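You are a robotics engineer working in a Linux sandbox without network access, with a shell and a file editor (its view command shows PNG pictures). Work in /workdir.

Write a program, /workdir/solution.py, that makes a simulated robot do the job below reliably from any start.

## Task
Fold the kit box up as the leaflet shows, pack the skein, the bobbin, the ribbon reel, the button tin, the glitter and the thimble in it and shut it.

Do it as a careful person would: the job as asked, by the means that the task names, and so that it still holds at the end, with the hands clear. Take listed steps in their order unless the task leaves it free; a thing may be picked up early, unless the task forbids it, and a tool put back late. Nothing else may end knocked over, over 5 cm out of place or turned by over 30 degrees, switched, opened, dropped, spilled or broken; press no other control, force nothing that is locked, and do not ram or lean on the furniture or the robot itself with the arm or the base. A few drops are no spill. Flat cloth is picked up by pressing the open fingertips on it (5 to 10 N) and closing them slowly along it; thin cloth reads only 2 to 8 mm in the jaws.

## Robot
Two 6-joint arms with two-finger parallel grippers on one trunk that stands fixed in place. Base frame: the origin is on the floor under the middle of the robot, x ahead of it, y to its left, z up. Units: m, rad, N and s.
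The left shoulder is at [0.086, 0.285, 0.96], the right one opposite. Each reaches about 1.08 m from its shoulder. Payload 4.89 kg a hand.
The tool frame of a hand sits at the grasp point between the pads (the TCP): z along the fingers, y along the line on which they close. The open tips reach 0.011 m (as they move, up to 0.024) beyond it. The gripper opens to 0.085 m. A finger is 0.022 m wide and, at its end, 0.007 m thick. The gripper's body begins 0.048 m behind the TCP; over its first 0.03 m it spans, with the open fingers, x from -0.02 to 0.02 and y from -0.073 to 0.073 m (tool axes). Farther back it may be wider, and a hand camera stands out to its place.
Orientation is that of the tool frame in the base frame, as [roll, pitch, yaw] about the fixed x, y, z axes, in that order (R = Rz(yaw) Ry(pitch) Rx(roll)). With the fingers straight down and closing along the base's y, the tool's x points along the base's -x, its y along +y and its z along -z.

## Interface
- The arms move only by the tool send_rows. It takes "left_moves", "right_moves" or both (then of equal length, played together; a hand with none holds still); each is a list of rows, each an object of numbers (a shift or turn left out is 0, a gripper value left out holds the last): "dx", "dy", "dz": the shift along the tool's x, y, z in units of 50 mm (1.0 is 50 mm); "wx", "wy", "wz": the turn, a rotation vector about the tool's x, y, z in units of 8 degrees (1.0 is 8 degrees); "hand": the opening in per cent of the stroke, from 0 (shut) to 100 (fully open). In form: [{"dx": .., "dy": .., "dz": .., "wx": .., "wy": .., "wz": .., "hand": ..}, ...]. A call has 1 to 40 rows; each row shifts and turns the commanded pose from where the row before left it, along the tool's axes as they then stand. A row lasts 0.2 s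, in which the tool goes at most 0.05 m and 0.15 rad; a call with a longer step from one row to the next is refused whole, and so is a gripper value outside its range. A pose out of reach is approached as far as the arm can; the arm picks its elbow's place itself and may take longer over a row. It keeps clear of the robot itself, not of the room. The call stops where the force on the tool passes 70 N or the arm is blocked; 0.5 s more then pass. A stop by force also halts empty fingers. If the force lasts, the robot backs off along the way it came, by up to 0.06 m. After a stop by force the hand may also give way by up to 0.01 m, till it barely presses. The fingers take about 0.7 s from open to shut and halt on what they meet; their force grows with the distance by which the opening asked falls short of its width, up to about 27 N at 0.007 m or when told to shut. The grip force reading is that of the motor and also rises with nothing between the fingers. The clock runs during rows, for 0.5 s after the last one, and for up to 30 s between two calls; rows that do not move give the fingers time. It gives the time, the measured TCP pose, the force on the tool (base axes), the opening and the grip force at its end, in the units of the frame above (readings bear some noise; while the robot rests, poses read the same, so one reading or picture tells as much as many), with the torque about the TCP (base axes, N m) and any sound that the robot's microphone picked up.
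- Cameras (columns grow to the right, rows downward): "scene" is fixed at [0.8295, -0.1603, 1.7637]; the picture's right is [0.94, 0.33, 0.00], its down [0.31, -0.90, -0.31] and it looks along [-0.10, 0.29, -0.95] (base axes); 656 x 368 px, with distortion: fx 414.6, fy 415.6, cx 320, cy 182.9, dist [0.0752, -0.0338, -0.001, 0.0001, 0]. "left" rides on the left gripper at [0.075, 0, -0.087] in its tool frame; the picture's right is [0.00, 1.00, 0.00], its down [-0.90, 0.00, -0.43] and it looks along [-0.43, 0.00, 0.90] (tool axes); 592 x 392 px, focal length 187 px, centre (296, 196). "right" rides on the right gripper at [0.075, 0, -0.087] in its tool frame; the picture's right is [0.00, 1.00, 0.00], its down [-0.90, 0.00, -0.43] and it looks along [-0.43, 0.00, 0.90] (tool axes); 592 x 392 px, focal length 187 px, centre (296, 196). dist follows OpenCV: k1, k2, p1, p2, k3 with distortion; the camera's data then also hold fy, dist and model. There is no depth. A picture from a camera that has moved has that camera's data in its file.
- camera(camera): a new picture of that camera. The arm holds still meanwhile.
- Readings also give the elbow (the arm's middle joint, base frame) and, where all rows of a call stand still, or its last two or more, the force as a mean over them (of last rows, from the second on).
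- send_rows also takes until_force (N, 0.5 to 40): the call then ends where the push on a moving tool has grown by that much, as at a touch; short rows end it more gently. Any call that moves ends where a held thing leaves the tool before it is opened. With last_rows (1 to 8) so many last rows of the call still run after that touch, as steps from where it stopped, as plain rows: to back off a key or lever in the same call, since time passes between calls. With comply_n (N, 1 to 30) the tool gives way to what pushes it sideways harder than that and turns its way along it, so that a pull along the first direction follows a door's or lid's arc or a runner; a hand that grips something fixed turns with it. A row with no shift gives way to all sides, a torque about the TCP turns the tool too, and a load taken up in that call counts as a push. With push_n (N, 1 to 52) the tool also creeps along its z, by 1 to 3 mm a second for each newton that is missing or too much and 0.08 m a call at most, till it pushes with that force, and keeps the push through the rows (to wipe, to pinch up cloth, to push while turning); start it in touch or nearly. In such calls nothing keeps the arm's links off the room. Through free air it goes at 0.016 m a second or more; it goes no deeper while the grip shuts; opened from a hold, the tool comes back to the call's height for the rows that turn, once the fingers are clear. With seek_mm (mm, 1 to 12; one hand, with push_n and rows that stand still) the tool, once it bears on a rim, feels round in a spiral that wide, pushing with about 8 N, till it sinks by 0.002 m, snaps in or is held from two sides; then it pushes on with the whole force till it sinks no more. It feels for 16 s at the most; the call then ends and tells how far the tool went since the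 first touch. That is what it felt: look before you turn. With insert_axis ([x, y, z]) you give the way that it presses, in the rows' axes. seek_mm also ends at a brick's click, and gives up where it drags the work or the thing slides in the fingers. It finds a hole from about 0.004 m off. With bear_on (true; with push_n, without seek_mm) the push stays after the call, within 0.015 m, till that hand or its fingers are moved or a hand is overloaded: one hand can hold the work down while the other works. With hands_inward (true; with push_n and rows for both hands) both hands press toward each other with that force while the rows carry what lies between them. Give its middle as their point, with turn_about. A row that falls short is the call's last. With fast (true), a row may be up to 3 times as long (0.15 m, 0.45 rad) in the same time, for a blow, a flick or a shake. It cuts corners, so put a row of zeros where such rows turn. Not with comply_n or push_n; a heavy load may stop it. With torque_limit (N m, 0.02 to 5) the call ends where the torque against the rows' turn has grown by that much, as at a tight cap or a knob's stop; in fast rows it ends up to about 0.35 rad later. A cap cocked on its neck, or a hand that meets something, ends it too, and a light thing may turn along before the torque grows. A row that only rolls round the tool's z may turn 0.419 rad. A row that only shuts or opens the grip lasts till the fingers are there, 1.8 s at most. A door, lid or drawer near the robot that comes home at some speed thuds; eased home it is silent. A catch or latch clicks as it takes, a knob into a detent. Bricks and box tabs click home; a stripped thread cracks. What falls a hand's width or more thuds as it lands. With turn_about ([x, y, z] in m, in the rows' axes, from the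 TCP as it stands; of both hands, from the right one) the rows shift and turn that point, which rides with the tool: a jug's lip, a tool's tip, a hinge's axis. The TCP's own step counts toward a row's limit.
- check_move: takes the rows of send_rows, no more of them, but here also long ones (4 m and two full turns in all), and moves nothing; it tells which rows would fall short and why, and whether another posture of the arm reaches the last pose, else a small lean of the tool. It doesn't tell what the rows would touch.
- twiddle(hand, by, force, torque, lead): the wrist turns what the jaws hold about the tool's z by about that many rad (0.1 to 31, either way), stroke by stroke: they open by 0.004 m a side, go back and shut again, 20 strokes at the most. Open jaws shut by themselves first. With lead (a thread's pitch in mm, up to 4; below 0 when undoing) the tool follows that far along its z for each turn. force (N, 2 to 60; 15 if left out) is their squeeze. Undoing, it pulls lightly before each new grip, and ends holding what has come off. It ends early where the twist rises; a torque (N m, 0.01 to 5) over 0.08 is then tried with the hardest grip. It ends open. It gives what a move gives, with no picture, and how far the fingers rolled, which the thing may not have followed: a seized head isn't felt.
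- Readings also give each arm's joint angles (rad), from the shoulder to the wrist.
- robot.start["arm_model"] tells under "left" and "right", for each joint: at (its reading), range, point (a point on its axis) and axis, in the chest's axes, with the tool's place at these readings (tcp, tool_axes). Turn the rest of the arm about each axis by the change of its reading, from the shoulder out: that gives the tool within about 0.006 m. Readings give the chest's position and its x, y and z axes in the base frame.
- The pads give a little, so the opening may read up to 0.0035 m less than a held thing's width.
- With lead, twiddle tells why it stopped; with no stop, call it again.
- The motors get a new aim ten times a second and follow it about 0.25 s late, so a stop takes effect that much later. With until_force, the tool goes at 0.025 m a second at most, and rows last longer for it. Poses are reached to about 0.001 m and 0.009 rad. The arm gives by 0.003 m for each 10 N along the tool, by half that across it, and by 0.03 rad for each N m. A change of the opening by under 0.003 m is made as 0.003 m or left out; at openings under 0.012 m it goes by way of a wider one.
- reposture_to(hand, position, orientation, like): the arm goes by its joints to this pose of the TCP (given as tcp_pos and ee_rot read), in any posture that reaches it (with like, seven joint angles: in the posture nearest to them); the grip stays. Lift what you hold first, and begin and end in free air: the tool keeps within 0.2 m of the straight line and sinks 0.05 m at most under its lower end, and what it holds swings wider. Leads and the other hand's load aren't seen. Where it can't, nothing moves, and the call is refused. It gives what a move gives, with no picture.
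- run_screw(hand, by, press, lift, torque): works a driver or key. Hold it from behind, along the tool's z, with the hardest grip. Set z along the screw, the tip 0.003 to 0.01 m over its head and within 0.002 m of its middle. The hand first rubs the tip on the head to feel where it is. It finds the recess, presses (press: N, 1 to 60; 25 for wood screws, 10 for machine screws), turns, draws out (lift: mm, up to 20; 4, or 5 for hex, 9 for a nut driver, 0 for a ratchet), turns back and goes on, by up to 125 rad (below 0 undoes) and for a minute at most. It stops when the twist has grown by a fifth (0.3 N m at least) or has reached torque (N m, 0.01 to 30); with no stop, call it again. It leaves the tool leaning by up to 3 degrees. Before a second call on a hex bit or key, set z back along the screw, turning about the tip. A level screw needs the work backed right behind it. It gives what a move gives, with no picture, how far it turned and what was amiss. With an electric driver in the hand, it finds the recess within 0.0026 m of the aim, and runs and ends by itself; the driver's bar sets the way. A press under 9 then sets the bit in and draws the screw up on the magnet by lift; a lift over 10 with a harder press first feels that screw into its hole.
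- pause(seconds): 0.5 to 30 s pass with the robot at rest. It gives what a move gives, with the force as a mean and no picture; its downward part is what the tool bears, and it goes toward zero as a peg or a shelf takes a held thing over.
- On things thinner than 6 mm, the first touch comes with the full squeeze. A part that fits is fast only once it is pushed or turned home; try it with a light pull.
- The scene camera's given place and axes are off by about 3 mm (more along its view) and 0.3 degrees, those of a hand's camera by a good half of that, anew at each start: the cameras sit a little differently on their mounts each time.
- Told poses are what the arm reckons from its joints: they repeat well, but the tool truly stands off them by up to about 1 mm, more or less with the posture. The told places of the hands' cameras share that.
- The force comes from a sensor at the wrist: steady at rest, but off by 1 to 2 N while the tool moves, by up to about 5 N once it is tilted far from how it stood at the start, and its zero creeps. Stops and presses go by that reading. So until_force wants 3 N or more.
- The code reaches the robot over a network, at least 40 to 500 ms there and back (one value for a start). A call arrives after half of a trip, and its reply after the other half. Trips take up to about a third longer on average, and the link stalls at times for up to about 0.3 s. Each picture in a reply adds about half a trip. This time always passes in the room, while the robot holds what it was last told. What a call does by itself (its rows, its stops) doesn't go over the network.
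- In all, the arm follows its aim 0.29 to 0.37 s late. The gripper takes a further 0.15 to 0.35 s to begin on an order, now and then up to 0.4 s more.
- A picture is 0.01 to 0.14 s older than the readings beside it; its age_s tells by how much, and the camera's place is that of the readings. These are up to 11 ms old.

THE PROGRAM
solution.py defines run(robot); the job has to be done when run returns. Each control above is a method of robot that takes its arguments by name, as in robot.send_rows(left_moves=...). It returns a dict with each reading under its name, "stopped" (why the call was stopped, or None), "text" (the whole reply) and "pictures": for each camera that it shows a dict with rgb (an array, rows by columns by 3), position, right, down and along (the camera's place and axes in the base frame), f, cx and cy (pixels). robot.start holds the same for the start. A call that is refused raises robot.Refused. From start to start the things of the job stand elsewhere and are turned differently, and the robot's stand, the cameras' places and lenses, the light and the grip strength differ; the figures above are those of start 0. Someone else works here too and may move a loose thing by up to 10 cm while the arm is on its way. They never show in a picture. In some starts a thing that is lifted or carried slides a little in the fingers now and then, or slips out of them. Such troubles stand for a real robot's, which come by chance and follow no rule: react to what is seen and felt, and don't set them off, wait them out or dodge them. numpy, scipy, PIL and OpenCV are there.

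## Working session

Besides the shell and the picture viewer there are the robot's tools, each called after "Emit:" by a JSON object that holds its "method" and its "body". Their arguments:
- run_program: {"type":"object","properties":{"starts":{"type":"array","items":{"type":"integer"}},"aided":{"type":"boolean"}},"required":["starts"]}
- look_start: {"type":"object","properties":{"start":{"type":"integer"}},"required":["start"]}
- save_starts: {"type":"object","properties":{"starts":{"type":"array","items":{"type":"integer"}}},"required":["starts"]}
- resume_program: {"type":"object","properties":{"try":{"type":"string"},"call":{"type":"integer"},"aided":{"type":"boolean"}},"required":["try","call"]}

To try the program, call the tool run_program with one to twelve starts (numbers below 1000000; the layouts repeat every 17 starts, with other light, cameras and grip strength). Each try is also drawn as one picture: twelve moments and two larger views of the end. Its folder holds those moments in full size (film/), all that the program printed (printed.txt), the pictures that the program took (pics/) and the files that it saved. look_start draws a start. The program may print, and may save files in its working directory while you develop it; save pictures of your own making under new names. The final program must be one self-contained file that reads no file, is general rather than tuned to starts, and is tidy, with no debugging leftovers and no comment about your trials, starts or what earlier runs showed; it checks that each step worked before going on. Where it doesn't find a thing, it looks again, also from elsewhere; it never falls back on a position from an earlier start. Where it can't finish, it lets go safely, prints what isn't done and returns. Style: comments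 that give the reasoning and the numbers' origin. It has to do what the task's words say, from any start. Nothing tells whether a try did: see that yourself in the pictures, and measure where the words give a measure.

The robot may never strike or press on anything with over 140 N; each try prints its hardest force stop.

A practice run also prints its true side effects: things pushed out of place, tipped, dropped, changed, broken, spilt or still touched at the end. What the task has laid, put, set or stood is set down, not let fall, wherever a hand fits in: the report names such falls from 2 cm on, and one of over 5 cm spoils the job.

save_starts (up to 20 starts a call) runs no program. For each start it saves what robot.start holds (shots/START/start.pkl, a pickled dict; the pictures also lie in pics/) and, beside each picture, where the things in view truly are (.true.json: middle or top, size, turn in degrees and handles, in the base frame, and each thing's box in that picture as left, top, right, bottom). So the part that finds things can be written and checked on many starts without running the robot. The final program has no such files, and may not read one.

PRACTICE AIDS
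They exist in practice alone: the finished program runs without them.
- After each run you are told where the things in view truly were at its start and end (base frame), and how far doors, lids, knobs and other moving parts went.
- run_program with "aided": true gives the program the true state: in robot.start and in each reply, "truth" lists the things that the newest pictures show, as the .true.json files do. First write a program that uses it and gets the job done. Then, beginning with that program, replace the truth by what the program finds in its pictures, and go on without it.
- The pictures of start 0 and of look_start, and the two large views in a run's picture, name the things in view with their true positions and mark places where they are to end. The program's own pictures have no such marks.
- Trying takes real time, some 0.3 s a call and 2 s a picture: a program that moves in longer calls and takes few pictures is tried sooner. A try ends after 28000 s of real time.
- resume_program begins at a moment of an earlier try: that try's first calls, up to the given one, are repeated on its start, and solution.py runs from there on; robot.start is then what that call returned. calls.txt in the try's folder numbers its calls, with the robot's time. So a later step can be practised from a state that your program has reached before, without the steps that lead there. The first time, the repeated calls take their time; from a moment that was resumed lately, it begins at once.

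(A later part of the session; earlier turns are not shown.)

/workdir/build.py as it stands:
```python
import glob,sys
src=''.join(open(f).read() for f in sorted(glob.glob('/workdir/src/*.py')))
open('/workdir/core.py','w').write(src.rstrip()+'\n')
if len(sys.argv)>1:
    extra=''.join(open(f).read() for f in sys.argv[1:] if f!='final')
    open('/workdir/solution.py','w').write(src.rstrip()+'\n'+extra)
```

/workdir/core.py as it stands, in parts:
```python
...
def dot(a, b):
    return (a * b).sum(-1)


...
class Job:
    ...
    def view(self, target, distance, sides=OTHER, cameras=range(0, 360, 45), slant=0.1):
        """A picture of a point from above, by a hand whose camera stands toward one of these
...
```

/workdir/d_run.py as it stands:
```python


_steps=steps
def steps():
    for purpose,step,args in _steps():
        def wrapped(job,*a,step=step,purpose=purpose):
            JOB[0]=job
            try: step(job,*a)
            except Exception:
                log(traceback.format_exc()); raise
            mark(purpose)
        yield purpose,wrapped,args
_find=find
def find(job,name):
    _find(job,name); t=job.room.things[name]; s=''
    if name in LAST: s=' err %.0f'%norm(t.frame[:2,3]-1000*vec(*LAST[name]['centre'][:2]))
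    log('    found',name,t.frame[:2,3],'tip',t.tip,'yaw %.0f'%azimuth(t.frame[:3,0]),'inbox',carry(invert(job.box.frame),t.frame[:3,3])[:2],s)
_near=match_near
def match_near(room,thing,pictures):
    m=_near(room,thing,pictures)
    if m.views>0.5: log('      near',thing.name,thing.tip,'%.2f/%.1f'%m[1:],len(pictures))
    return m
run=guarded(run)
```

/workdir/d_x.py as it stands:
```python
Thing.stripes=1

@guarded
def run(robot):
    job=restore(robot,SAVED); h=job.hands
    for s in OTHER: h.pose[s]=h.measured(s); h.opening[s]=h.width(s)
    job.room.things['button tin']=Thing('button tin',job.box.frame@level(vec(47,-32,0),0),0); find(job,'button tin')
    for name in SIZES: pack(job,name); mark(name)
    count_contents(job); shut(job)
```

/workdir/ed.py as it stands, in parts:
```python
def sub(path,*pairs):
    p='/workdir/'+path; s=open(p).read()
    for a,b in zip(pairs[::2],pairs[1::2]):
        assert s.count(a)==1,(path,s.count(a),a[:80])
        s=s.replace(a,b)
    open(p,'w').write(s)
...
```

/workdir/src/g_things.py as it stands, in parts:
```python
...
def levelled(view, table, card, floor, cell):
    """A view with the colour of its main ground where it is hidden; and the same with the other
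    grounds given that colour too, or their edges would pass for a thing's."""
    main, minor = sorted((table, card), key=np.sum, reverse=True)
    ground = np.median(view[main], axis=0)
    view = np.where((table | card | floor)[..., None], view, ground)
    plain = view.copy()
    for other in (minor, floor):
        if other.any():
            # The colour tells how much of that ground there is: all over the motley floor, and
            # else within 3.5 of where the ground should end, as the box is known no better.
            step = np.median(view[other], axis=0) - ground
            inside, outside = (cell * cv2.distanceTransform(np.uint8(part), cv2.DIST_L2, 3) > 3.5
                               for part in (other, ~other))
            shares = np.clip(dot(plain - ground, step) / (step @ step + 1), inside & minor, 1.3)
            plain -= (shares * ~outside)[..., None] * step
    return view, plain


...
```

```bash
cd /workdir && export OMP_NUM_THREADS=1 OPENBLAS_NUM_THREADS=1 && cat > e.py <<'EOF'
from ed import *
sub('src/g_things.py',
"""            # The colour tells how much of that ground there is: all over the motley floor, and
            # else within 3.5 of where the ground should end, as the box is known no better.
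            step = np.median(view[other], axis=0) - ground
""",
"""            # The colour tells how much of that ground there is: all over the motley floor, and
            # else within 3.5 of where the ground should end, as the box is known no better.  Mere
            # darkness hardly counts for that, since it may be a shadow.
            step = np.median(view[other], axis=0) - ground
            tint = step - 0.96 * ground * (step @ ground) / (ground @ ground + 1)
""",
"np.clip(dot(plain - ground, step) / (step @ step + 1), inside & minor, 1.3)",
"np.clip(dot(plain - ground, tint) / (step @ tint + 1), inside & minor, 1.3)")
EOF
python e.py && awk 'length>100' src/*.py; python build.py && time python t_bench.py up odd false > tmp/base2.txt; cat tmp/base2.txt; tail -7 tmp/base1.txt
```

```text
   skein [0.71 0.74 0.82 0.87] [0.78 0.79 0.83 0.85]
   bobbin [0.6  0.68 0.83 0.88] [0.23 0.47 0.82 0.89]
   ribbon reel [0.23 0.39 0.62 0.74] [0.73 0.81 0.87 0.9 ]
   button tin [0.77 0.81 0.89 0.91] [0.83 0.86 0.91 0.93]
   glitter [0.68 0.73 0.79 0.83] [0.75 0.81 0.87 0.93]
   thimble [0.15 0.42 0.59 0.72] [0.75 0.78 0.84 0.89]
   ('078_start63', 'bobbin', 9) 90 out 0.79/1.0 0.84/1.0 0.79/1.0 0.69/1.0
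   ('078_start63', 'bobbin', 9) 90 in 0.73/1.0 0.78/1.0 0.80/1.0 0.77/1.0 0.80/1.0
   ('078_start63', 'button tin', 18) 180 out 0.89/1.0 0.33/1.0 0.59/1.0 0.86/1.0 0.24/1.0
   ('078_start64', 'ribbon reel', 18) 180 out 0.72/1.0 0.73/1.0 0.75/1.0 0.69/1.0 0.72/1.0
   ('078_start64', 'ribbon reel', 18) 180 in 0.90/1.0 0.88/1.0 0.70/1.0 0.77/1.0
   ('078_start64', 'ribbon reel', 18) 180 in 0.87/1.0 0.88/1.0 0.88/1.0 0.89/1.0 0.90/1.0
   ('078_start64', 'thimble', 9) 90 in 0.71/1.0 0.76/1.0 0.60/1.0 0.64/1.0 0.68/1.0
   ('078_start65', 'glitter', 9) 90 in 0.64/1.0 0.59/1.0 0.62/1.0 0.41/1.0 0.59/1.0
   ('078_start65', 'thimble', 9) 90 out 0.62/1.0 0.66/1.0 0.69/1.0 0.58/1.0 0.60/1.0
   ('078_start65', 'thimble', 9) 90 in 0.79/1.0 0.81/1.0 0.80/1.0
   ('078_start66', 'ribbon reel', 9) 90 in 0.67/1.0 0.68/1.0 0.68/1.0 0.65/1.0 0.39/1.0
   ('078_start66', 'button tin', 9) 90 out 0.78/1.0 0.75/1.0 0.83/1.0 0.78/1.0 0.84/1.0
   ('078_start66', 'button tin', 9) 90 in 0.76/1.0 0.75/1.0 0.84/1.0 0.87/1.0 0.81/1.0
   ('078_start66', 'glitter', 9) 90 in 0.43/1.0 0.37/1.0 0.45/1.0 0.36/1.0 0.17/0.5
   ('078_start68', 'glitter', 9) 90 in 0.62/1.0 0.58/1.0 0.61/1.0 0.54/1.0 0.57/1.0
   ('078_start69', 'thimble', 9) 90 in 0.79/1.0 0.77/1.0 0.77/1.0 0.77/1.0 0.76/1.0
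   ('074_start52', 'button tin', 9) 90 in 0.85/1.0 0.80/1.0 0.86/1.0 0.85/1.0 0.58/0.9
   ('084_74', 'button tin', 326) 90 out 0.73/1.0 0.40/0.8 0.28/0.6 0.43/0.6
skein 0.29(45) 0.29(45) 0.36(45) 0.35(45) 0.13(45) 0.23(90) 0.28(45) 0.35(45)
bobbin 0.00(0) 0.00(0) 0.01(0) 0.00(0) 0.00(0) 0.00(0) 0.04(0) 0.00(0)
ribbon reel 0.00(0) 0.00(0) 0.00(0) 0.00(0) 0.00(0) 0.00(0) 0.00(0) 0.00(0)
button tin 0.00(0) 0.14(90) 0.00(0) 0.00(0) 0.25(90) 0.31(90) 0.42(90) 0.18(90)
glitter 0.00(0) 0.15(90) 0.00(0) 0.00(0) 0.00(0) 0.16(90) 0.00(0) 0.00(0)
thimble 0.00(0) 0.24(90) 0.12(90) 0.14(90) 0.26(90) 0.27(90) 0.27(90) 0.32(90)
   ('078_start66', 'button tin', 9) 90 out 0.78/1.0 0.75/1.0 0.83/1.0 0.78/1.0 0.84/1.0
   ('078_start66', 'button tin', 9) 90 in 0.76/1.0 0.75/1.0 0.84/1.0 0.87/1.0 0.81/1.0
   ('078_start66', 'glitter', 9) 90 in 0.43/1.0 0.37/1.0 0.45/1.0 0.36/1.0 0.16/0.5
   ('078_start68', 'glitter', 9) 90 in 0.62/1.0 0.58/1.0 0.61/1.0 0.54/1.0 0.57/1.0
   ('078_start69', 'thimble', 9) 90 in 0.79/1.0 0.77/1.0 0.78/1.0 0.77/1.0 0.76/1.0
   ('074_start52', 'button tin', 9) 90 in 0.85/1.0 0.80/1.0 0.86/1.0 0.85/1.0 0.58/0.9
   ('084_74', 'button tin', 326) 90 out 0.74/1.0 0.39/0.8 0.28/0.6 0.38/0.6
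real	3m39.265s
user	3m29.181s
sys	0m10.065s
```

```bash
cd /workdir && python build.py d_log.py d_run.py d_state.py d_x.py
```

```text
(no output)
```

Emit:
{"method": "resume_program", "body": {"try": "084_start74", "call": 324, "aided": true}}

```text
start 74: the program ran to its end; ended at 1061 s after 119 calls; force stops 0; side effects: none; picture: runs/089_start74/film.png
truly, at the start (base frame, m): kit box middle [0.659, 0.279, 0.741], turned 79.0 degrees; skein middle [0.941, 0.251, 0.756], turned 96.0 degrees; kit box inside top [0.657, 0.28, 0.743], turned 79.0 degrees; bobbin middle [1.038, 0.133, 0.753], turned -95.0 degrees; ribbon reel middle [0.964, 0.362, 0.749], turned -119.0 degrees; button tin middle [0.842, 0.073, 0.75], turned 8.0 degrees; glitter middle [0.968, 0.151, 0.752], turned -113.0 degrees; thimble middle [0.864, 0.171, 0.751], turned 88.0 degrees; leaflet middle [0.718, 0.532, 0.873], turned -4.0 degrees; kit box right back ear middle [0.572, 0.416, 0.741], turned to 0.0 degrees (shut 90.0, open 0.0); kit box right side middle [0.681, 0.394, 0.741], turned to 0.0 degrees (shut 90.0, open 0.0); kit box right lid wing middle [0.461, 0.427, 0.741], turned to 0.0 degrees (shut 90.0, open 0.0); kit box back wall middle [0.549, 0.301, 0.741], turned to -0.0 degrees (shut 90.0, open 0.0); kit box right front ear middle [0.792, 0.373, 0.741], turned to -0.0 degrees (shut 90.0, open 0.0); kit box left side middle [0.637, 0.164, 0.741], turned to 0.0 degrees (shut 90.0, open 0.0); kit box left back ear middle [0.527, 0.186, 0.741], turned to 0.0 degrees (shut 90.0, open 0.0)
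truly, at the end (base frame, m): kit box inside top [0.624, 0.152, 0.743], turned 87.0 degrees; kit box wall top middle [0.709, 0.147, 0.792], turned to 93.3 degrees (shut 90.0, open 0.0); kit box lid middle [0.619, 0.153, 0.791], turned to 93.3 degrees (shut 90.0, open 0.0); kit box inner wall middle [0.706, 0.147, 0.767], turned to 85.9 degrees (shut 90.0, open 0.0); kit box front wall middle [0.713, 0.147, 0.767], turned to 89.5 degrees (shut 90.0, open 0.0); kit box right side middle [0.631, 0.243, 0.767], turned to 90.0 degrees (shut 90.0, open 0.0); kit box left lid wing middle [0.617, 0.065, 0.771], turned to 89.7 degrees (shut 90.0, open 0.0); kit box left side middle [0.621, 0.061, 0.767], turned to 89.9 degrees (shut 90.0, open 0.0); kit box back wall middle [0.539, 0.157, 0.767], turned to 87.8 degrees (shut 90.0, open 0.0); leaflet middle [0.718, 0.532, 0.873], turned -4.0 degrees
truly, parts that move: kit box right back ear turns from 90 (shut) to 0 (open) degrees: 0 at the start, 0 to 93.8 on the way, 92 at the end; kit box right side turns from 90 (shut) to 0 (open) degrees: 0 at the start, 0 to 90 on the way, 90 at the end; kit box right lid wing turns from 90 (shut) to 0 (open) degrees: 0 at the start, 0 to 93.1 on the way, 93.1 at the end; kit box back wall turns from 90 (shut) to 0 (open) degrees: -0 at the start, -0 to 90.6 on the way, 87.8 at the end; kit box right front ear turns from 90 (shut) to 0 (open) degrees: -0 at the start, -0 to 89.6 on the way, 89.6 at the end; kit box left side turns from 90 (shut) to 0 (open) degrees: 0 at the start, 0 to 90 on the way, 89.9 at the end; kit box left back ear turns from 90 (shut) to 0 (open) degrees: 0 at the start, 0 to 92.3 on the way, 91.8 at the end; kit box wall top turns from 90 (shut) to 0 (open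) degrees: 93.3 at the start, 93.3 to 93.3 on the way, 93.3 at the end
```

```bash
cd /workdir; grep -n "=====\|PRINT\|TRUE\|found\|begin" runs/089_start74/log.txt | cut -c1-160 | head -70
```

```text
1:    begin 0.1 look_from ['left', ''] least 85 
4:    TRUE skein [620. 182. 759.] inbox [-0.9 29.  19.2] yaw 89.0 tilt 0
5:    TRUE bobbin [671. 187. 756.] inbox [49.9 35.5 16.2] yaw -68.0 tilt 0
6:    TRUE ribbon reel [613.  99. 752.] inbox [ -5.4 -54.2  12.2] yaw 148.0 tilt 0
7:    TRUE button tin [717. 101. 761.] inbox [ 98.5 -49.   21.2] yaw 88.0 tilt 90
8:    TRUE glitter [968. 151. 752.] inbox [347.9   8.6  12.2] yaw -113.0 tilt 0
9:    TRUE thimble [864. 171. 751.] inbox [243.3  25.4  11.2] yaw 88.0 tilt 0
16:    begin 0.0 look_from ['left', ''] least 85 
23:    begin 0.1 look_from ['left', ''] least 85 
33:    begin 0.4 look_from ['left', ''] least 85 
37:    begin 0.3 look_from ['left', ''] least 85 
45:    found button tin [717.7 101.2] tip 90 yaw 177 inbox [ 99.2 -48.8]  err 1
46:===== skein call 321
47:===== bobbin call 321
48:===== ribbon reel call 321
49:    begin 20.3 fetch ['right', 'button tin', '', ''] least 6 
59:    begin 1.2 slide ['right', 'button tin', '', '', ''] least 26 
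69:    begin 1.2 slide ['right', 'button tin', '', '', ''] least 26 
74:    begin 0.1 look_from ['right', ''] least 85 
77:    TRUE button tin [752.  99. 750.] inbox [133.5 -50.   10.2] yaw 141.0 tilt 180
84:    begin 0.2 look_from ['right', ''] least 85 
88:    begin 0.1 look_from ['right', ''] least 85 
95:    found button tin [752.3  98.1] tip 180 yaw 0 inbox [133.9 -50.9]  err 1
96:    begin 0.5 fetch ['right', 'button tin', '', ''] least 21 
105:    begin 0.5 fetch ['right', 'button tin', '', ''] least 21 
114:    begin 0.3 deliver ['right', ''] least 21 
116:    TRUE button tin [665. 120. 821.] inbox [ 46.1 -30.8  81.2] yaw 124.0 tilt 180
124:    begin 1.2 look_from ['right', ''] least 85 
129:    TRUE button tin [664. 119. 753.] inbox [ 45.7 -30.8  13.2] yaw 124.0 tilt 180
133:    found button tin [664.3 117.8] tip 180 yaw -17 inbox [ 46. -32.]  err 1
134:===== button tin call 355
135:    begin 2.9 fetch ['left', 'glitter', '', ''] least 40 
143:    begin 2.9 fetch ['left', 'glitter', '', ''] least 40 
152:    begin 0.4 deliver ['left', ''] least 25 
154:    TRUE glitter [571. 144. 803.] inbox [-48.1  -9.1  63.2] yaw -115.0 tilt 0
161:    begin 0.1 look_from ['left', ''] least 85 
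164:    TRUE glitter [572. 145. 755.] inbox [-47.4  -8.5  15.2] yaw -110.0 tilt 0
168:    found glitter [571.4 146.5] tip 0 yaw -2 inbox [-48.  -7.]  err 2
169:===== glitter call 372
170:    begin 0.7 fetch ['left', 'thimble', '', ''] least 23 
175:    begin 0.1 look_from ['left', ''] least 85 
181:    found thimble [863.7 171.7] tip 0 yaw 0 inbox [243.3  27.5]  err 1
182:    begin 0.7 fetch ['left', 'thimble', '', ''] least 23 
194:    begin 0.6 deliver ['left', ''] least 22 
196:    TRUE thimble [574. 195. 801.] inbox [-46.3  41.2  61.2] yaw 11.0 tilt 0
203:    begin 0.1 look_from ['left', ''] least 85 
206:    TRUE thimble [575. 195. 754.] inbox [-46.5  41.3  14.2] yaw 11.0 tilt 0
210:    found thimble [575.6 194.7] tip 0 yaw -77 inbox [-46.  41.]  err 1
211:===== thimble call 392
212:    begin 0.1 look_from ['left', ''] least 85 
216:    begin 0.2 look_from ['left', ''] least 85 
227:    begin 2.7 lower_lid ['left', 1] least 79 (array([ 80., -29.,  62.]), [-0.41, 0.58, -0.71])
236:    begin 2.7 lower_lid ['left', 1] least 79 (array([ 80., -29.,  62.]), [-0.41, 0.58, -0.71])
249:    TRUE skein [625. 184. 759.] inbox [ 6.  31.5 19.2] yaw 88.0 tilt 0
250:    TRUE bobbin [676. 188. 756.] inbox [56.9 37.  16.2] yaw -69.0 tilt 0
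251:    TRUE glitter [575. 148. 755.] inbox [-42.9  -6.   15.2] yaw -111.0 tilt 0
252:    TRUE thimble [579. 198. 754.] inbox [-40.4  44.1  14.2] yaw 9.0 tilt 0
267:    TRUE skein [629. 184. 759.] inbox [ 4.  32.  19.2] yaw 88.0 tilt 0
268:    TRUE bobbin [680. 187. 756.] inbox [54.7 38.  16.2] yaw -69.0 tilt 0
269:    TRUE ribbon reel [619. 101. 752.] inbox [ -1.1 -51.5  12.2] yaw 147.0 tilt 0
273:    begin 0.4 look_from ['right', ''] least 85 
277:    begin 0.4 look_from ['right', ''] least 85 
281:    begin 0.1 look_from ['right', ''] least 85 
```

```bash
cd /workdir && cp -r src src_089 && python build.py final && wc solution.py && python -m pyflakes solution.py 2>&1 | head; grep -n -i "truth\|open(\|pickle\|debug\|trial\|start [0-9]\|earlier run\|TODO\|XXX" solution.py | head -40; cat src/a_head.py
```

```text
  2863  18816 143577 solution.py
python3.13: No module named pyflakes
736:            trial, routes = Hands(self.room, self.pose, self.opening), []
738:                routes.append(trial.route(side, pose, opening))
741:                trial.pose[side], trial.opening[side] = pose, opening
1055:        trial = box.bent({})
1056:        trial.origin, trial.yaw = vec(0, 0, 0), yaw
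1058:        for corners in trial.corners().values():
1065:            trial.origin = vec(*middle[:2] + offsets[[column + half, row + half]], box.origin[2])
1066:            best = score, trial
1076:    def trial(x, y, yaw, wall, both):
1084:        total, panels = 0, trial(*values).corners().values()
1102:    return trial(*max(map(climb, starts), key=cover))
1115:        def merit(trial):
1116:            borne, expected = edge_tally(trial, pictures, riders[name])
1117:            return borne - 0.3 * expected - abs(trial.angle[name] - box.angle[name]) / 100
1511:Way = collections.namedtuple('Way', 'cost script arguments trial stand sequel', defaults=[None] * 5)
1557:        trial = self.twin(sides)
1559:            script(trial, *arguments)
1562:        return trial.hands
1575:            trial = self.rehearse(script, arguments, arguments[:1] if stands else OTHER)
1576:            if trial is None:
1578:            cost += risk(trial.least, trial.spare)
1579:            for side, (pose, _) in trial.first.items():
1582:                best = Way(cost, script, arguments, trial) if cost < best.cost else best
1591:            swept = np.concatenate(trial.swept)
1600:                        best = Way(total, script, arguments, trial, stand)
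1632:        goals = dict(way.trial.first)
2233:    trial, total = job.twin(), 0
2234:    trial.place_box(job.box.moved(pose))
2237:        states[name], trial.room.box = trial.box, trial.box.bent(FOLDS[name].angles)
2240:        trial.room.box = states[name]
2241:        way = FOLDS[name].plan(trial, name)
"""Fold a flat card kit box, pack six craft things in it and shut it.

The job, in the leaflet's order: sides, ears, front wall rolled over into its slots, lid wings
and tuck flap, back wall, the six things, lid.  One hand pins the card while the other bends it.

Every step is written once, as a script of tool poses.  The script is first rehearsed on a model
of the arms and the room, for each way of sharing it between the hands; the best way is played,
and a picture then tells whether the step took.

Lengths are in mm, angles in degrees and forces in N.  Poses are 4 x 4 matrices in the robot's
base frame.  The box has its own frame: the origin is on the table under the middle of its floor,
u runs to the front wall, v to the left of u and z up.
"""
import collections
import copy
import functools
import itertools
import math
import re

import cv2
import numpy as np
from numpy.lib.stride_tricks import sliding_window_view
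from scipy.spatial.transform import Rotation

LEFT, RIGHT = 'left', 'right'
OTHER = {LEFT: RIGHT, RIGHT: LEFT}


class Trouble(Exception):
    """A step did not go as it should; the text says how."""


class NoWay(Trouble):
    """The arms cannot make a move, or not without hitting something."""


# ---------------------------------------------------------------------------------------------
# Geometry
# ---------------------------------------------------------------------------------------------

def vec(*values):
    return np.array(values, float)


UP = vec(0, 0, 1)


def sin(degrees):
    return math.sin(math.radians(degrees))


def cos(degrees):
    return math.cos(math.radians(degrees))


def wrap(degrees):
    return (degrees + 180) % 360 - 180


def heading(degrees):
    return vec(cos(degrees), sin(degrees), 0)


def azimuth(direction):
    return math.degrees(math.atan2(direction[1], direction[0]))


def norm(vectors):
    return np.linalg.norm(vectors, axis=-1)


def dot(a, b):
    return (a * b).sum(-1)


def turn(axis, degrees):
    """Rotation about a unit axis (Rodrigues' formula)."""
    x, y, z = axis
    k = np.array([[0, -z, y], [z, 0, -x], [-y, x, 0]])
    return np.eye(3) + sin(degrees) * k + (1 - cos(degrees)) * k @ k


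def frame(origin, axes=np.eye(3)):
    pose = np.eye(4)
    pose[:3, :3], pose[:3, 3] = axes, origin
    return pose


def level(origin, yaw):
    return frame(origin, turn(UP, yaw))


def invert(pose):
    return frame(-pose[:3, 3] @ pose[:3, :3], pose[:3, :3].T)


def carry(pose, points):
    """Points given in a pose's own frame, as seen from outside it."""
    return np.asarray(points, float) @ pose[:3, :3].T + pose[:3, 3]


def shifted(pose, shift):
    return frame(pose[:3, 3] + shift, pose[:3, :3])


def apart(a, b):
    """Distance and angle between two poses."""
    cosine = (np.trace(a[:3, :3].T @ b[:3, :3]) - 1) / 2
    return norm(a[:3, 3] - b[:3, 3]), math.degrees(math.acos(np.clip(cosine, -1, 1)))


def between(a, b, count):
    """`count` poses in even steps from a (left out) to b."""
    share = np.arange(1, count + 1)[:, None] / count
    twist = Rotation.from_matrix(a[:3, :3].T @ b[:3, :3]).as_rotvec()
    poses = np.tile(np.eye(4), (count, 1, 1))
    poses[:, :3, :3] = a[:3, :3] @ Rotation.from_rotvec(share * twist).as_matrix()
    poses[:, :3, 3] = a[:3, 3] + share * (b[:3, 3] - a[:3, 3])
    return poses


def span(first, last, step):
    """Even steps of at most `step` from first to last, both included."""
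    return np.linspace(first, last, max(1, math.ceil(abs(last - first) / step)) + 1)


def tool(camera, lean_to=0, lean=0):
    """Tool axes: fingers down, the camera toward one azimuth, the wrist leaning toward another."""
    x = heading(camera)
    return turn(heading(lean_to + 90), lean) @ np.column_stack([x, np.cross(-UP, x), -UP])


class Solid:
    """A block with half sizes `half`, grown sideways by `radius` (so also a standing cylinder)."""

    def __init__(self, pose, half, radius=0):
        self.inverse, self.half, self.radius = invert(pose), vec(*half), radius

    def distance(self, points):
        out = np.maximum(np.abs(carry(self.inverse, points)) - self.half, 0)
        side = np.maximum(np.hypot(out[..., 0], out[..., 1]) - self.radius, 0)
        return np.hypot(side, out[..., 2])
```

Emit:
{"method": "run_program", "body": {"starts": [82,83,84,85,86,87,88,89,90,91,92,93]}}

```text
start 82: the program ran to its end; ended at 825 s after 430 calls; force stops 0; side effects: none; picture: runs/090_start82/film.png
truly, at the start (base frame, m): kit box middle [0.65, 0.324, 0.741], turned 86.0 degrees; skein middle [0.996, 0.185, 0.756], turned 154.0 degrees; kit box inside top [0.648, 0.324, 0.743], turned 86.0 degrees; bobbin middle [0.906, 0.214, 0.753], turned 67.0 degrees; ribbon reel middle [0.813, 0.187, 0.749], turned -46.0 degrees; button tin middle [0.955, 0.419, 0.75], turned 135.0 degrees; glitter middle [0.963, 0.278, 0.752], turned -27.0 degrees; thimble middle [0.877, 0.165, 0.751], turned 134.0 degrees; kit box back wall middle [0.538, 0.332, 0.741], turned to -0.0 degrees (shut 90.0, open 0.0); kit box right back ear middle [0.548, 0.449, 0.741], turned to 0.0 degrees (shut 90.0, open 0.0); kit box lid middle [0.432, 0.341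, 0.741], turned to 0.0 degrees (shut 90.0, open 0.0); kit box right lid wing middle [0.437, 0.447, 0.741], turned to 0.0 degrees (shut 90.0, open 0.0); kit box right side middle [0.659, 0.44, 0.741], turned to 0.0 degrees (shut 90.0, open 0.0); kit box left back ear middle [0.53, 0.216, 0.741], turned to 0.0 degrees (shut 90.0, open 0.0); kit box left lid wing middle [0.42, 0.234, 0.741], turned to 0.0 degrees (shut 90.0, open 0.0); leaflet middle [0.613, 0.632, 0.873], turned -11.0 degrees
truly, at the end (base frame, m): kit box inside top [0.526, 0.306, 0.743], turned 141.0 degrees; kit box wall top middle [0.579, 0.373, 0.792], turned to 92.4 degrees (shut 90.0, open 0.0); kit box lid middle [0.523, 0.302, 0.792], turned to 92.9 degrees (shut 90.0, open 0.0); kit box inner wall middle [0.577, 0.37, 0.767], turned to 86.8 degrees (shut 90.0, open 0.0); kit box front wall middle [0.581, 0.375, 0.767], turned to 89.5 degrees (shut 90.0, open 0.0); kit box right lid wing middle [0.457, 0.359, 0.772], turned to 90.4 degrees (shut 90.0, open 0.0); kit box right side middle [0.455, 0.365, 0.767], turned to 89.5 degrees (shut 90.0, open 0.0); kit box left lid wing middle [0.592, 0.25, 0.772], turned to 90.3 degrees (shut 90.0, open 0.0); kit box left side middle [0.598, 0.25, 0.767], turned to 89.9 degrees (shut 90.0, open 0.0); kit box back wall middle [0.472, 0.239, 0.767], turned to 87.7 degrees (shut 90.0, open 0.0); leaflet middle [0.613, 0.632, 0.873], turned -11.0 degrees
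truly, parts that move: kit box back wall turns from 90 (shut) to 0 (open) degrees: -0 at the start, -0.4 to 90.5 on the way, 87.7 at the end; kit box right back ear turns from 90 (shut) to 0 (open) degrees: 0 at the start, -74.1 to 162 on the way, 90.8 at the end; kit box lid turns from 90 (shut) to 0 (open) degrees: 0 at the start, -0.6 to 92.9 on the way, 92.9 at the end; kit box right lid wing turns from 90 (shut) to 0 (open) degrees: 0 at the start, 0 to 158.8 on the way, 90.4 at the end; kit box right side turns from 90 (shut) to 0 (open) degrees: 0 at the start, 0 to 159.6 on the way, 89.5 at the end; kit box left back ear turns from 90 (shut) to 0 (open) degrees: 0 at the start, -72.3 to 160.7 on the way, 90.9 at the end; kit box left lid wing turns from 90 (shut) to 0 (open) degrees: 0 at the start, 0 to 156 on the way, 90.3 at the end; kit box front wall turns from 90 (shut) to 0 (open) degrees: -0 at the start, -0.1 to 90.6 on the way, 89.5 at the end
The box is folded, packed and shut.

start 83: the program ran to its end; ended at 822 s after 424 calls; force stops 0; side effects: none; picture: runs/090_start83/film.png
truly, at the start (base frame, m): kit box middle [0.655, 0.314, 0.741], turned 97.0 degrees; skein middle [0.968, 0.383, 0.756], turned -89.0 degrees; kit box inside top [0.653, 0.313, 0.743], turned 97.0 degrees; bobbin middle [0.866, 0.207, 0.753], turned 50.0 degrees; ribbon reel middle [0.9, 0.395, 0.749], turned -80.0 degrees; button tin middle [1.01, 0.157, 0.75], turned -26.0 degrees; glitter middle [0.871, 0.084, 0.752], turned 115.0 degrees; thimble middle [0.995, 0.098, 0.751], turned -123.0 degrees; kit box back wall middle [0.544, 0.301, 0.741], turned to -0.0 degrees (shut 90.0, open 0.0); kit box right back ear middle [0.531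, 0.417, 0.741], turned to 0.0 degrees (shut 90.0, open 0.0); kit box lid middle [0.437, 0.289, 0.741], turned to 0.0 degrees (shut 90.0, open 0.0); kit box right lid wing middle [0.422, 0.394, 0.741], turned to 0.0 degrees (shut 90.0, open 0.0); kit box right side middle [0.642, 0.43, 0.741], turned to 0.0 degrees (shut 90.0, open 0.0); kit box left back ear middle [0.557, 0.185, 0.741], turned to 0.0 degrees (shut 90.0, open 0.0); kit box left lid wing middle [0.446, 0.182, 0.741], turned to 0.0 degrees (shut 90.0, open 0.0); kit box lid flap middle [0.335, 0.277, 0.741], turned to 0.0 degrees (shut 90.0, open 0.0)
truly, at the end (base frame, m): kit box inside top [0.594, 0.153, 0.743], turned 88.0 degrees; kit box wall top middle [0.679, 0.149, 0.792], turned to 92.3 degrees (shut 90.0, open 0.0); kit box lid middle [0.589, 0.153, 0.793], turned to 92.2 degrees (shut 90.0, open 0.0); kit box inner wall middle [0.675, 0.15, 0.767], turned to 86.9 degrees (shut 90.0, open 0.0); kit box front wall middle [0.682, 0.149, 0.767], turned to 89.5 degrees (shut 90.0, open 0.0); kit box right lid wing middle [0.596, 0.239, 0.773], turned to 92.0 degrees (shut 90.0, open 0.0); kit box right side middle [0.599, 0.244, 0.767], turned to 89.9 degrees (shut 90.0, open 0.0); kit box left lid wing middle [0.588, 0.066, 0.773], turned to 88.9 degrees (shut 90.0, open 0.0); kit box left side middle [0.592, 0.062, 0.767], turned to 89.9 degrees (shut 90.0, open 0.0); kit box back wall middle [0.508, 0.157, 0.767], turned to 87.7 degrees (shut 90.0, open 0.0)
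truly, parts that move: kit box back wall turns from 90 (shut) to 0 (open) degrees: -0 at the start, -0.2 to 90.5 on the way, 87.7 at the end; kit box right back ear turns from 90 (shut) to 0 (open) degrees: 0 at the start, -75.3 to 161 on the way, 91.4 at the end; kit box lid turns from 90 (shut) to 0 (open) degrees: 0 at the start, -4.7 to 92.2 on the way, 92.2 at the end; kit box right lid wing turns from 90 (shut) to 0 (open) degrees: 0 at the start, 0 to 158.5 on the way, 92 at the end; kit box right side turns from 90 (shut) to 0 (open) degrees: 0 at the start, 0 to 160 on the way, 89.9 at the end; kit box left back ear turns from 90 (shut) to 0 (open) degrees: 0 at the start, -71 to 162.2 on the way, 91.3 at the end; kit box left lid wing turns from 90 (shut) to 0 (open) degrees: 0 at the start, -0.1 to 155.7 on the way, 88.9 at the end; kit box lid flap turns from 90 (shut) to 0 (open) degrees: 0 at the start, 0 to 120.7 on the way, 87.5 at the end
The glitter gave trouble: the left jaws hold nothing
The box is folded, packed and shut.

start 84: the program ran to its end; ended at 863 s after 395 calls; force stops 0; side effects: none; picture: runs/090_start84/film.png
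truly, at the start (base frame, m): kit box middle [0.617, 0.22, 0.741], turned 117.0 degrees; skein middle [0.99, 0.381, 0.756], turned 103.0 degrees; kit box inside top [0.615, 0.219, 0.743], turned 117.0 degrees; bobbin middle [0.831, 0.401, 0.753], turned 69.0 degrees; ribbon reel middle [1.043, 0.114, 0.749], turned 134.0 degrees; button tin middle [0.893, 0.241, 0.75], turned -65.0 degrees; glitter middle [0.905, 0.427, 0.752], turned -152.0 degrees; thimble middle [0.836, 0.118, 0.751], turned -77.0 degrees; leaflet middle [0.645, 0.545, 0.873], turned -1.0 degrees; kit box right side middle [0.563, 0.324, 0.741], turned to 0.0 degrees (shut 90.0, open 0.0); kit box right front ear middle [0.662, 0.376, 0.741], turned to -0.0 degrees (shut 90.0, open 0.0); kit box right back ear middle [0.464, 0.272, 0.741], turned to 0.0 degrees (shut 90.0, open 0.0); kit box left lid wing middle [0.468, 0.023, 0.741], turned to 0.0 degrees (shut 90.0, open 0.0); kit box left back ear middle [0.571, 0.065, 0.741], turned to 0.0 degrees (shut 90.0, open 0.0); kit box right lid wing middle [0.37, 0.212, 0.741], turned to 0.0 degrees (shut 90.0, open 0.0); kit box front wall middle [0.716, 0.272, 0.741], turned to -0.0 degrees (shut 90.0, open 0.0)
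truly, at the end (base frame, m): kit box inside top [0.632, 0.226, 0.743], turned 117.0 degrees; kit box wall top middle [0.708, 0.265, 0.792], turned to 93.2 degrees (shut 90.0, open 0.0); kit box lid middle [0.627, 0.223, 0.791], turned to 92.9 degrees (shut 90.0, open 0.0); kit box inner wall middle [0.704, 0.263, 0.767], turned to 86.0 degrees (shut 90.0, open 0.0); kit box front wall middle [0.711, 0.266, 0.767], turned to 89.5 degrees (shut 90.0, open 0.0); kit box right lid wing middle [0.59, 0.302, 0.771], turned to 90.0 degrees (shut 90.0, open 0.0); kit box right side middle [0.591, 0.308, 0.767], turned to 89.9 degrees (shut 90.0, open 0.0); kit box left lid wing middle [0.67, 0.148, 0.772], turned to 91.5 degrees (shut 90.0, open 0.0); kit box left side middle [0.676, 0.145, 0.767], turned to 89.9 degrees (shut 90.0, open 0.0); kit box back wall middle [0.556, 0.186, 0.767], turned to 87.9 degrees (shut 90.0, open 0.0); leaflet middle [0.645, 0.545, 0.873], turned -1.0 degrees
truly, parts that move: kit box right side turns from 90 (shut) to 0 (open) degrees: 0 at the start, 0 to 159.5 on the way, 89.9 at the end; kit box right front ear turns from 90 (shut) to 0 (open) degrees: -0 at the start, -74 to 159.4 on the way, 89.6 at the end; kit box right back ear turns from 90 (shut) to 0 (open) degrees: 0 at the start, -74 to 160.4 on the way, 92.2 at the end; kit box left lid wing turns from 90 (shut) to 0 (open) degrees: 0 at the start, -0.1 to 157.2 on the way, 91.5 at the end; kit box left back ear turns from 90 (shut) to 0 (open) degrees: 0 at the start, -72.9 to 160.4 on the way, 92.3 at the end; kit box right lid wing turns from 90 (shut) to 0 (open) degrees: 0 at the start, 0 to 157.7 on the way, 90 at the end; kit box front wall turns from 90 (shut)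 to 0 (open) degrees: -0 at the start, -0.1 to 90.6 on the way, 89.5 at the end; kit box left side turns from 90 (shut) to 0 (open) degrees: 0 at the start, 0 to 159.2 on the way, 89.9 at the end
The box is folded, packed and shut.

start 85: the program ran to its end; ended at 984 s after 431 calls; force stops 0; side effects: none; picture: runs/090_start85/film.png
truly, at the start (base frame, m): kit box middle [0.626, 0.231, 0.741], turned 103.0 degrees; skein middle [1.079, 0.239, 0.756], turned -86.0 degrees; kit box inside top [0.625, 0.231, 0.743], turned 103.0 degrees; bobbin middle [0.88, 0.362, 0.753], turned 143.0 degrees; ribbon reel middle [1.035, 0.065, 0.749], turned 67.0 degrees; button tin middle [0.951, 0.15, 0.75], turned -91.0 degrees; glitter middle [0.825, 0.07, 0.752], turned -24.0 degrees; thimble middle [1.004, 0.141, 0.751], turned 42.0 degrees; leaflet middle [0.735, 0.502, 0.873], turned 2.0 degrees; kit box left back ear middle [0.544, 0.092, 0.741], turned to 0.0 degrees (shut 90.0, open 0.0); kit box right front ear middle [0.71, 0.371, 0.741], turned to -0.0 degrees (shut 90.0, open 0.0); kit box left side middle [0.653, 0.117, 0.741], turned to 0.0 degrees (shut 90.0, open 0.0); kit box right side middle [0.6, 0.345, 0.741], turned to 0.0 degrees (shut 90.0, open 0.0); kit box left lid wing middle [0.433, 0.077, 0.741], turned to 0.0 degrees (shut 90.0, open 0.0); kit box right back ear middle [0.491, 0.32, 0.741], turned to 0.0 degrees (shut 90.0, open 0.0); kit box left front ear middle [0.762, 0.143, 0.741], turned to -0.0 degrees (shut 90.0, open 0.0)
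truly, at the end (base frame, m): kit box inside top [0.596, 0.101, 0.743], turned 88.0 degrees; kit box wall top middle [0.681, 0.097, 0.792], turned to 92.7 degrees (shut 90.0, open 0.0); kit box lid middle [0.591, 0.101, 0.792], turned to 92.5 degrees (shut 90.0, open 0.0); kit box inner wall middle [0.677, 0.098, 0.767], turned to 86.5 degrees (shut 90.0, open 0.0); kit box front wall middle [0.684, 0.097, 0.767], turned to 89.5 degrees (shut 90.0, open 0.0); kit box right lid wing middle [0.597, 0.187, 0.772], turned to 92.1 degrees (shut 90.0, open 0.0); kit box right side middle [0.601, 0.192, 0.767], turned to 89.9 degrees (shut 90.0, open 0.0); kit box left lid wing middle [0.59, 0.014, 0.772], turned to 90.1 degrees (shut 90.0, open 0.0); kit box left side middle [0.594, 0.01, 0.767], turned to 90.1 degrees (shut 90.0, open 0.0); kit box back wall middle [0.51, 0.104, 0.767], turned to 87.8 degrees (shut 90.0, open 0.0); leaflet middle [0.735, 0.502, 0.873], turned 2.0 degrees
truly, parts that move: kit box left back ear turns from 90 (shut) to 0 (open) degrees: 0 at the start, -74.6 to 160.6 on the way, 92.3 at the end; kit box right front ear turns from 90 (shut) to 0 (open) degrees: -0 at the start, -73.5 to 158.5 on the way, 89.6 at the end; kit box left side turns from 90 (shut) to 0 (open) degrees: 0 at the start, 0 to 159.7 on the way, 90.1 at the end; kit box right side turns from 90 (shut) to 0 (open) degrees: 0 at the start, 0 to 159.4 on the way, 89.9 at the end; kit box left lid wing turns from 90 (shut) to 0 (open) degrees: 0 at the start, -0.1 to 157.5 on the way, 90.1 at the end; kit box right back ear turns from 90 (shut) to 0 (open) degrees: 0 at the start, -73.4 to 161.2 on the way, 92.3 at the end; kit box left front ear turns from 90 (shut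) to 0 (open) degrees: -0 at the start, -74.6 to 160.7 on the way, 89.6 at the end; kit box back wall turns from 90 (shut) to 0 (open) degrees: -0 at the start, -0.2 to 90.6 on the way, 87.8 at the end
The box is folded, packed and shut.

start 86: the program ran to its end; ended at 1120 s after 490 calls; force stops 1, the hardest at 75 N; side effects: none; picture: runs/090_start86/film.png
truly, at the start (base frame, m): kit box middle [0.568, 0.359, 0.741], turned 87.0 degrees; skein middle [0.978, 0.419, 0.756], turned -134.0 degrees; kit box inside top [0.566, 0.359, 0.743], turned 87.0 degrees; bobbin middle [1.035, 0.232, 0.753], turned 42.0 degrees; button tin middle [0.846, 0.441, 0.75], turned -95.0 degrees; glitter middle [0.883, 0.357, 0.752], turned 25.0 degrees; thimble middle [0.827, 0.341, 0.751], turned -145.0 degrees; kit box right back ear middle [0.463, 0.482, 0.741], turned to 0.0 degrees (shut 90.0, open 0.0); kit box left side middle [0.56, 0.242, 0.741], turned to 0.0 degrees (shut 90.0, open 0.0); kit box left front ear middle [0.673, 0.235, 0.741], turned to -0.0 degrees (shut 90.0, open 0.0); kit box right side middle [0.575, 0.476, 0.741], turned to 0.0 degrees (shut 90.0, open 0.0); kit box right lid wing middle [0.352, 0.479, 0.741], turned to 0.0 degrees (shut 90.0, open 0.0); kit box back wall middle [0.456, 0.365, 0.741], turned to -0.0 degrees (shut 90.0, open 0.0); kit box left back ear middle [0.449, 0.249, 0.741], turned to 0.0 degrees (shut 90.0, open 0.0); kit box lid middle [0.349, 0.372, 0.741], turned to 0.0 degrees (shut 90.0, open 0.0); leaflet middle [0.673, 0.726, 0.873], turned 2.0 degrees
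truly, at the end (base frame, m): kit box lid middle [0.544, 0.325, 0.798], turned to 88.7 degrees (shut 90.0, open 0.0); kit box wall top middle [0.601, 0.397, 0.792], turned to 93.7 degrees (shut 90.0, open 0.0); kit box lid flap middle [0.596, 0.39, 0.783], turned to 90.0 degrees (shut 90.0, open 0.0); kit box inner wall middle [0.599, 0.394, 0.767], turned to 85.4 degrees (shut 90.0, open 0.0); kit box front wall middle [0.603, 0.399, 0.767], turned to 89.5 degrees (shut 90.0, open 0.0); kit box right lid wing middle [0.48, 0.383, 0.779], turned to 92.4 degrees (shut 90.0, open 0.0); kit box right side middle [0.478, 0.388, 0.767], turned to 91.5 degrees (shut 90.0, open 0.0); kit box left lid wing middle [0.615, 0.275, 0.779], turned to 91.3 degrees (shut 90.0, open 0.0); kit box left side middle [0.62, 0.275, 0.767], turned to 91.5 degrees (shut 90.0, open 0.0); kit box back wall middle [0.494, 0.263, 0.767], turned to 87.2 degrees (shut 90.0, open 0.0); leaflet middle [0.673, 0.726, 0.873], turned 2.0 degrees
truly, parts that move: kit box right back ear turns from 90 (shut) to 0 (open) degrees: 0 at the start, -77 to 160.2 on the way, 89.5 at the end; kit box left side turns from 90 (shut) to 0 (open) degrees: 0 at the start, 0 to 158.7 on the way, 91.5 at the end; kit box left front ear turns from 90 (shut) to 0 (open) degrees: -0 at the start, -71.3 to 161.3 on the way, 89.6 at the end; kit box right side turns from 90 (shut) to 0 (open) degrees: 0 at the start, 0 to 160.5 on the way, 91.5 at the end; kit box right lid wing turns from 90 (shut) to 0 (open) degrees: 0 at the start, 0 to 159 on the way, 92.4 at the end; kit box back wall turns from 90 (shut) to 0 (open) degrees: -0 at the start, -0.2 to 90.5 on the way, 87.2 at the end; kit box left back ear turns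 from 90 (shut) to 0 (open) degrees: 0 at the start, -71.3 to 161.9 on the way, 95.2 at the end; kit box lid turns from 90 (shut) to 0 (open) degrees: 0 at the start, -0.5 to 88.7 on the way, 88.7 at the end
The lid gave trouble: stopped in row 5 (left hand): the force on the tool passed its limit at 75 N (the readings are from after the stop)
The lid stands 90 degrees open
The box is folded, packed and shut.

start 87: the program ran to its end; ended at 755 s after 410 calls; force stops 0; side effects: none; picture: runs/090_start87/film.png
truly, at the start (base frame, m): kit box middle [0.621, 0.356, 0.741], turned 99.0 degrees; skein middle [0.895, 0.447, 0.756], turned 60.0 degrees; kit box inside top [0.62, 0.356, 0.743], turned 99.0 degrees; bobbin middle [0.984, 0.354, 0.753], turned -179.0 degrees; ribbon reel middle [1.022, 0.235, 0.749], turned 56.0 degrees; button tin middle [0.899, 0.318, 0.75], turned 69.0 degrees; glitter middle [0.912, 0.226, 0.752], turned -30.0 degrees; thimble middle [0.857, 0.191, 0.751], turned -17.0 degrees; kit box right side middle [0.603, 0.472, 0.741], turned to 0.0 degrees (shut 90.0, open 0.0); leaflet middle [0.616, 0.684, 0.873], turned 0.0 degrees; kit box right back ear middle [0.493, 0.454, 0.741], turned to 0.0 degrees (shut 90.0, open 0.0); kit box right front ear middle [0.714, 0.49, 0.741], turned to -0.0 degrees (shut 90.0, open 0.0); kit box back wall middle [0.51, 0.339, 0.741], turned to -0.0 degrees (shut 90.0, open 0.0); kit box front wall middle [0.732, 0.374, 0.741], turned to -0.0 degrees (shut 90.0, open 0.0); kit box wall top middle [0.761, 0.379, 0.741], turned to -0.0 degrees (shut 90.0, open 0.0); kit box right lid wing middle [0.385, 0.427, 0.741], turned to 0.0 degrees (shut 90.0, open 0.0)
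truly, at the end (base frame, m): kit box inside top [0.495, 0.302, 0.743], turned 131.0 degrees; kit box wall top middle [0.559, 0.358, 0.792], turned to 91.7 degrees (shut 90.0, open 0.0); kit box lid middle [0.491, 0.299, 0.792], turned to 92.6 degrees (shut 90.0, open 0.0); kit box inner wall middle [0.556, 0.356, 0.767], turned to 87.5 degrees (shut 90.0, open 0.0); kit box front wall middle [0.562, 0.36, 0.767], turned to 89.4 degrees (shut 90.0, open 0.0); kit box right lid wing middle [0.437, 0.366, 0.772], turned to 91.6 degrees (shut 90.0, open 0.0); kit box right side middle [0.436, 0.373, 0.767], turned to 89.4 degrees (shut 90.0, open 0.0); kit box left lid wing middle [0.55, 0.235, 0.772], turned to 90.1 degrees (shut 90.0, open 0.0); kit box left side middle [0.556, 0.234, 0.767], turned to 89.9 degrees (shut 90.0, open 0.0); kit box back wall middle [0.43, 0.246, 0.767], turned to 87.8 degrees (shut 90.0, open 0.0); leaflet middle [0.616, 0.684, 0.873], turned 0.0 degrees
truly, parts that move: kit box right side turns from 90 (shut) to 0 (open) degrees: 0 at the start, 0 to 159.8 on the way, 89.4 at the end; kit box right back ear turns from 90 (shut) to 0 (open) degrees: 0 at the start, -74.8 to 161.2 on the way, 91.5 at the end; kit box right front ear turns from 90 (shut) to 0 (open) degrees: -0 at the start, -74.8 to 161.3 on the way, 89.6 at the end; kit box back wall turns from 90 (shut) to 0 (open) degrees: -0 at the start, -0.2 to 90.5 on the way, 87.8 at the end; kit box front wall turns from 90 (shut) to 0 (open) degrees: -0 at the start, -0 to 90.6 on the way, 89.4 at the end; kit box wall top turns from 90 (shut) to 0 (open) degrees: -0 at the start, -0 to 96.6 on the way, 91.7 at the end; kit box right lid wing turns from 90 (shut) to 0 (open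) degrees: 0 at the start, 0 to 158 on the way, 91.6 at the end; kit box left side turns from 90 (shut) to 0 (open) degrees: 0 at the start, 0 to 158.9 on the way, 89.9 at the end
The box is folded, packed and shut.

start 88: the program ran to its end; ended at 898 s after 419 calls; force stops 0; side effects: none; picture: runs/090_start88/film.png
truly, at the start (base frame, m): kit box middle [0.58, 0.221, 0.741], turned 103.0 degrees; skein middle [0.855, 0.314, 0.756], turned 132.0 degrees; kit box inside top [0.578, 0.221, 0.743], turned 103.0 degrees; bobbin middle [1.046, 0.244, 0.753], turned 83.0 degrees; ribbon reel middle [0.992, 0.099, 0.749], turned -137.0 degrees; button tin middle [0.914, 0.121, 0.75], turned 79.0 degrees; glitter middle [0.992, 0.306, 0.752], turned 99.0 degrees; thimble middle [0.935, 0.322, 0.751], turned -94.0 degrees; leaflet middle [0.575, 0.493, 0.873], turned 1.0 degrees; kit box right side middle [0.554, 0.335, 0.741], turned to 0.0 degrees (shut 90.0, open 0.0); kit box right back ear middle [0.445, 0.311, 0.741], turned to 0.0 degrees (shut 90.0, open 0.0); kit box right front ear middle [0.664, 0.36, 0.741], turned to -0.0 degrees (shut 90.0, open 0.0); kit box right lid wing middle [0.339, 0.276, 0.741], turned to 0.0 degrees (shut 90.0, open 0.0); kit box back wall middle [0.471, 0.196, 0.741], turned to -0.0 degrees (shut 90.0, open 0.0); kit box left back ear middle [0.497, 0.082, 0.741], turned to 0.0 degrees (shut 90.0, open 0.0); kit box left side middle [0.606, 0.107, 0.741], turned to 0.0 degrees (shut 90.0, open 0.0)
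truly, at the end (base frame, m): kit box inside top [0.623, 0.101, 0.743], turned 87.0 degrees; kit box wall top middle [0.709, 0.096, 0.792], turned to 92.6 degrees (shut 90.0, open 0.0); kit box lid middle [0.618, 0.101, 0.79], turned to 93.5 degrees (shut 90.0, open 0.0); kit box lid flap middle [0.7, 0.097, 0.767], turned to 86.3 degrees (shut 90.0, open 0.0); kit box inner wall middle [0.705, 0.097, 0.767], turned to 86.6 degrees (shut 90.0, open 0.0); kit box front wall middle [0.712, 0.096, 0.767], turned to 89.5 degrees (shut 90.0, open 0.0); kit box right side middle [0.63, 0.192, 0.767], turned to 89.9 degrees (shut 90.0, open 0.0); kit box left lid wing middle [0.617, 0.014, 0.77], turned to 89.9 degrees (shut 90.0, open 0.0); kit box left side middle [0.621, 0.009, 0.767], turned to 89.9 degrees (shut 90.0, open 0.0); kit box back wall middle [0.538, 0.105, 0.767], turned to 88.0 degrees (shut 90.0, open 0.0); leaflet middle [0.575, 0.493, 0.873], turned 1.0 degrees
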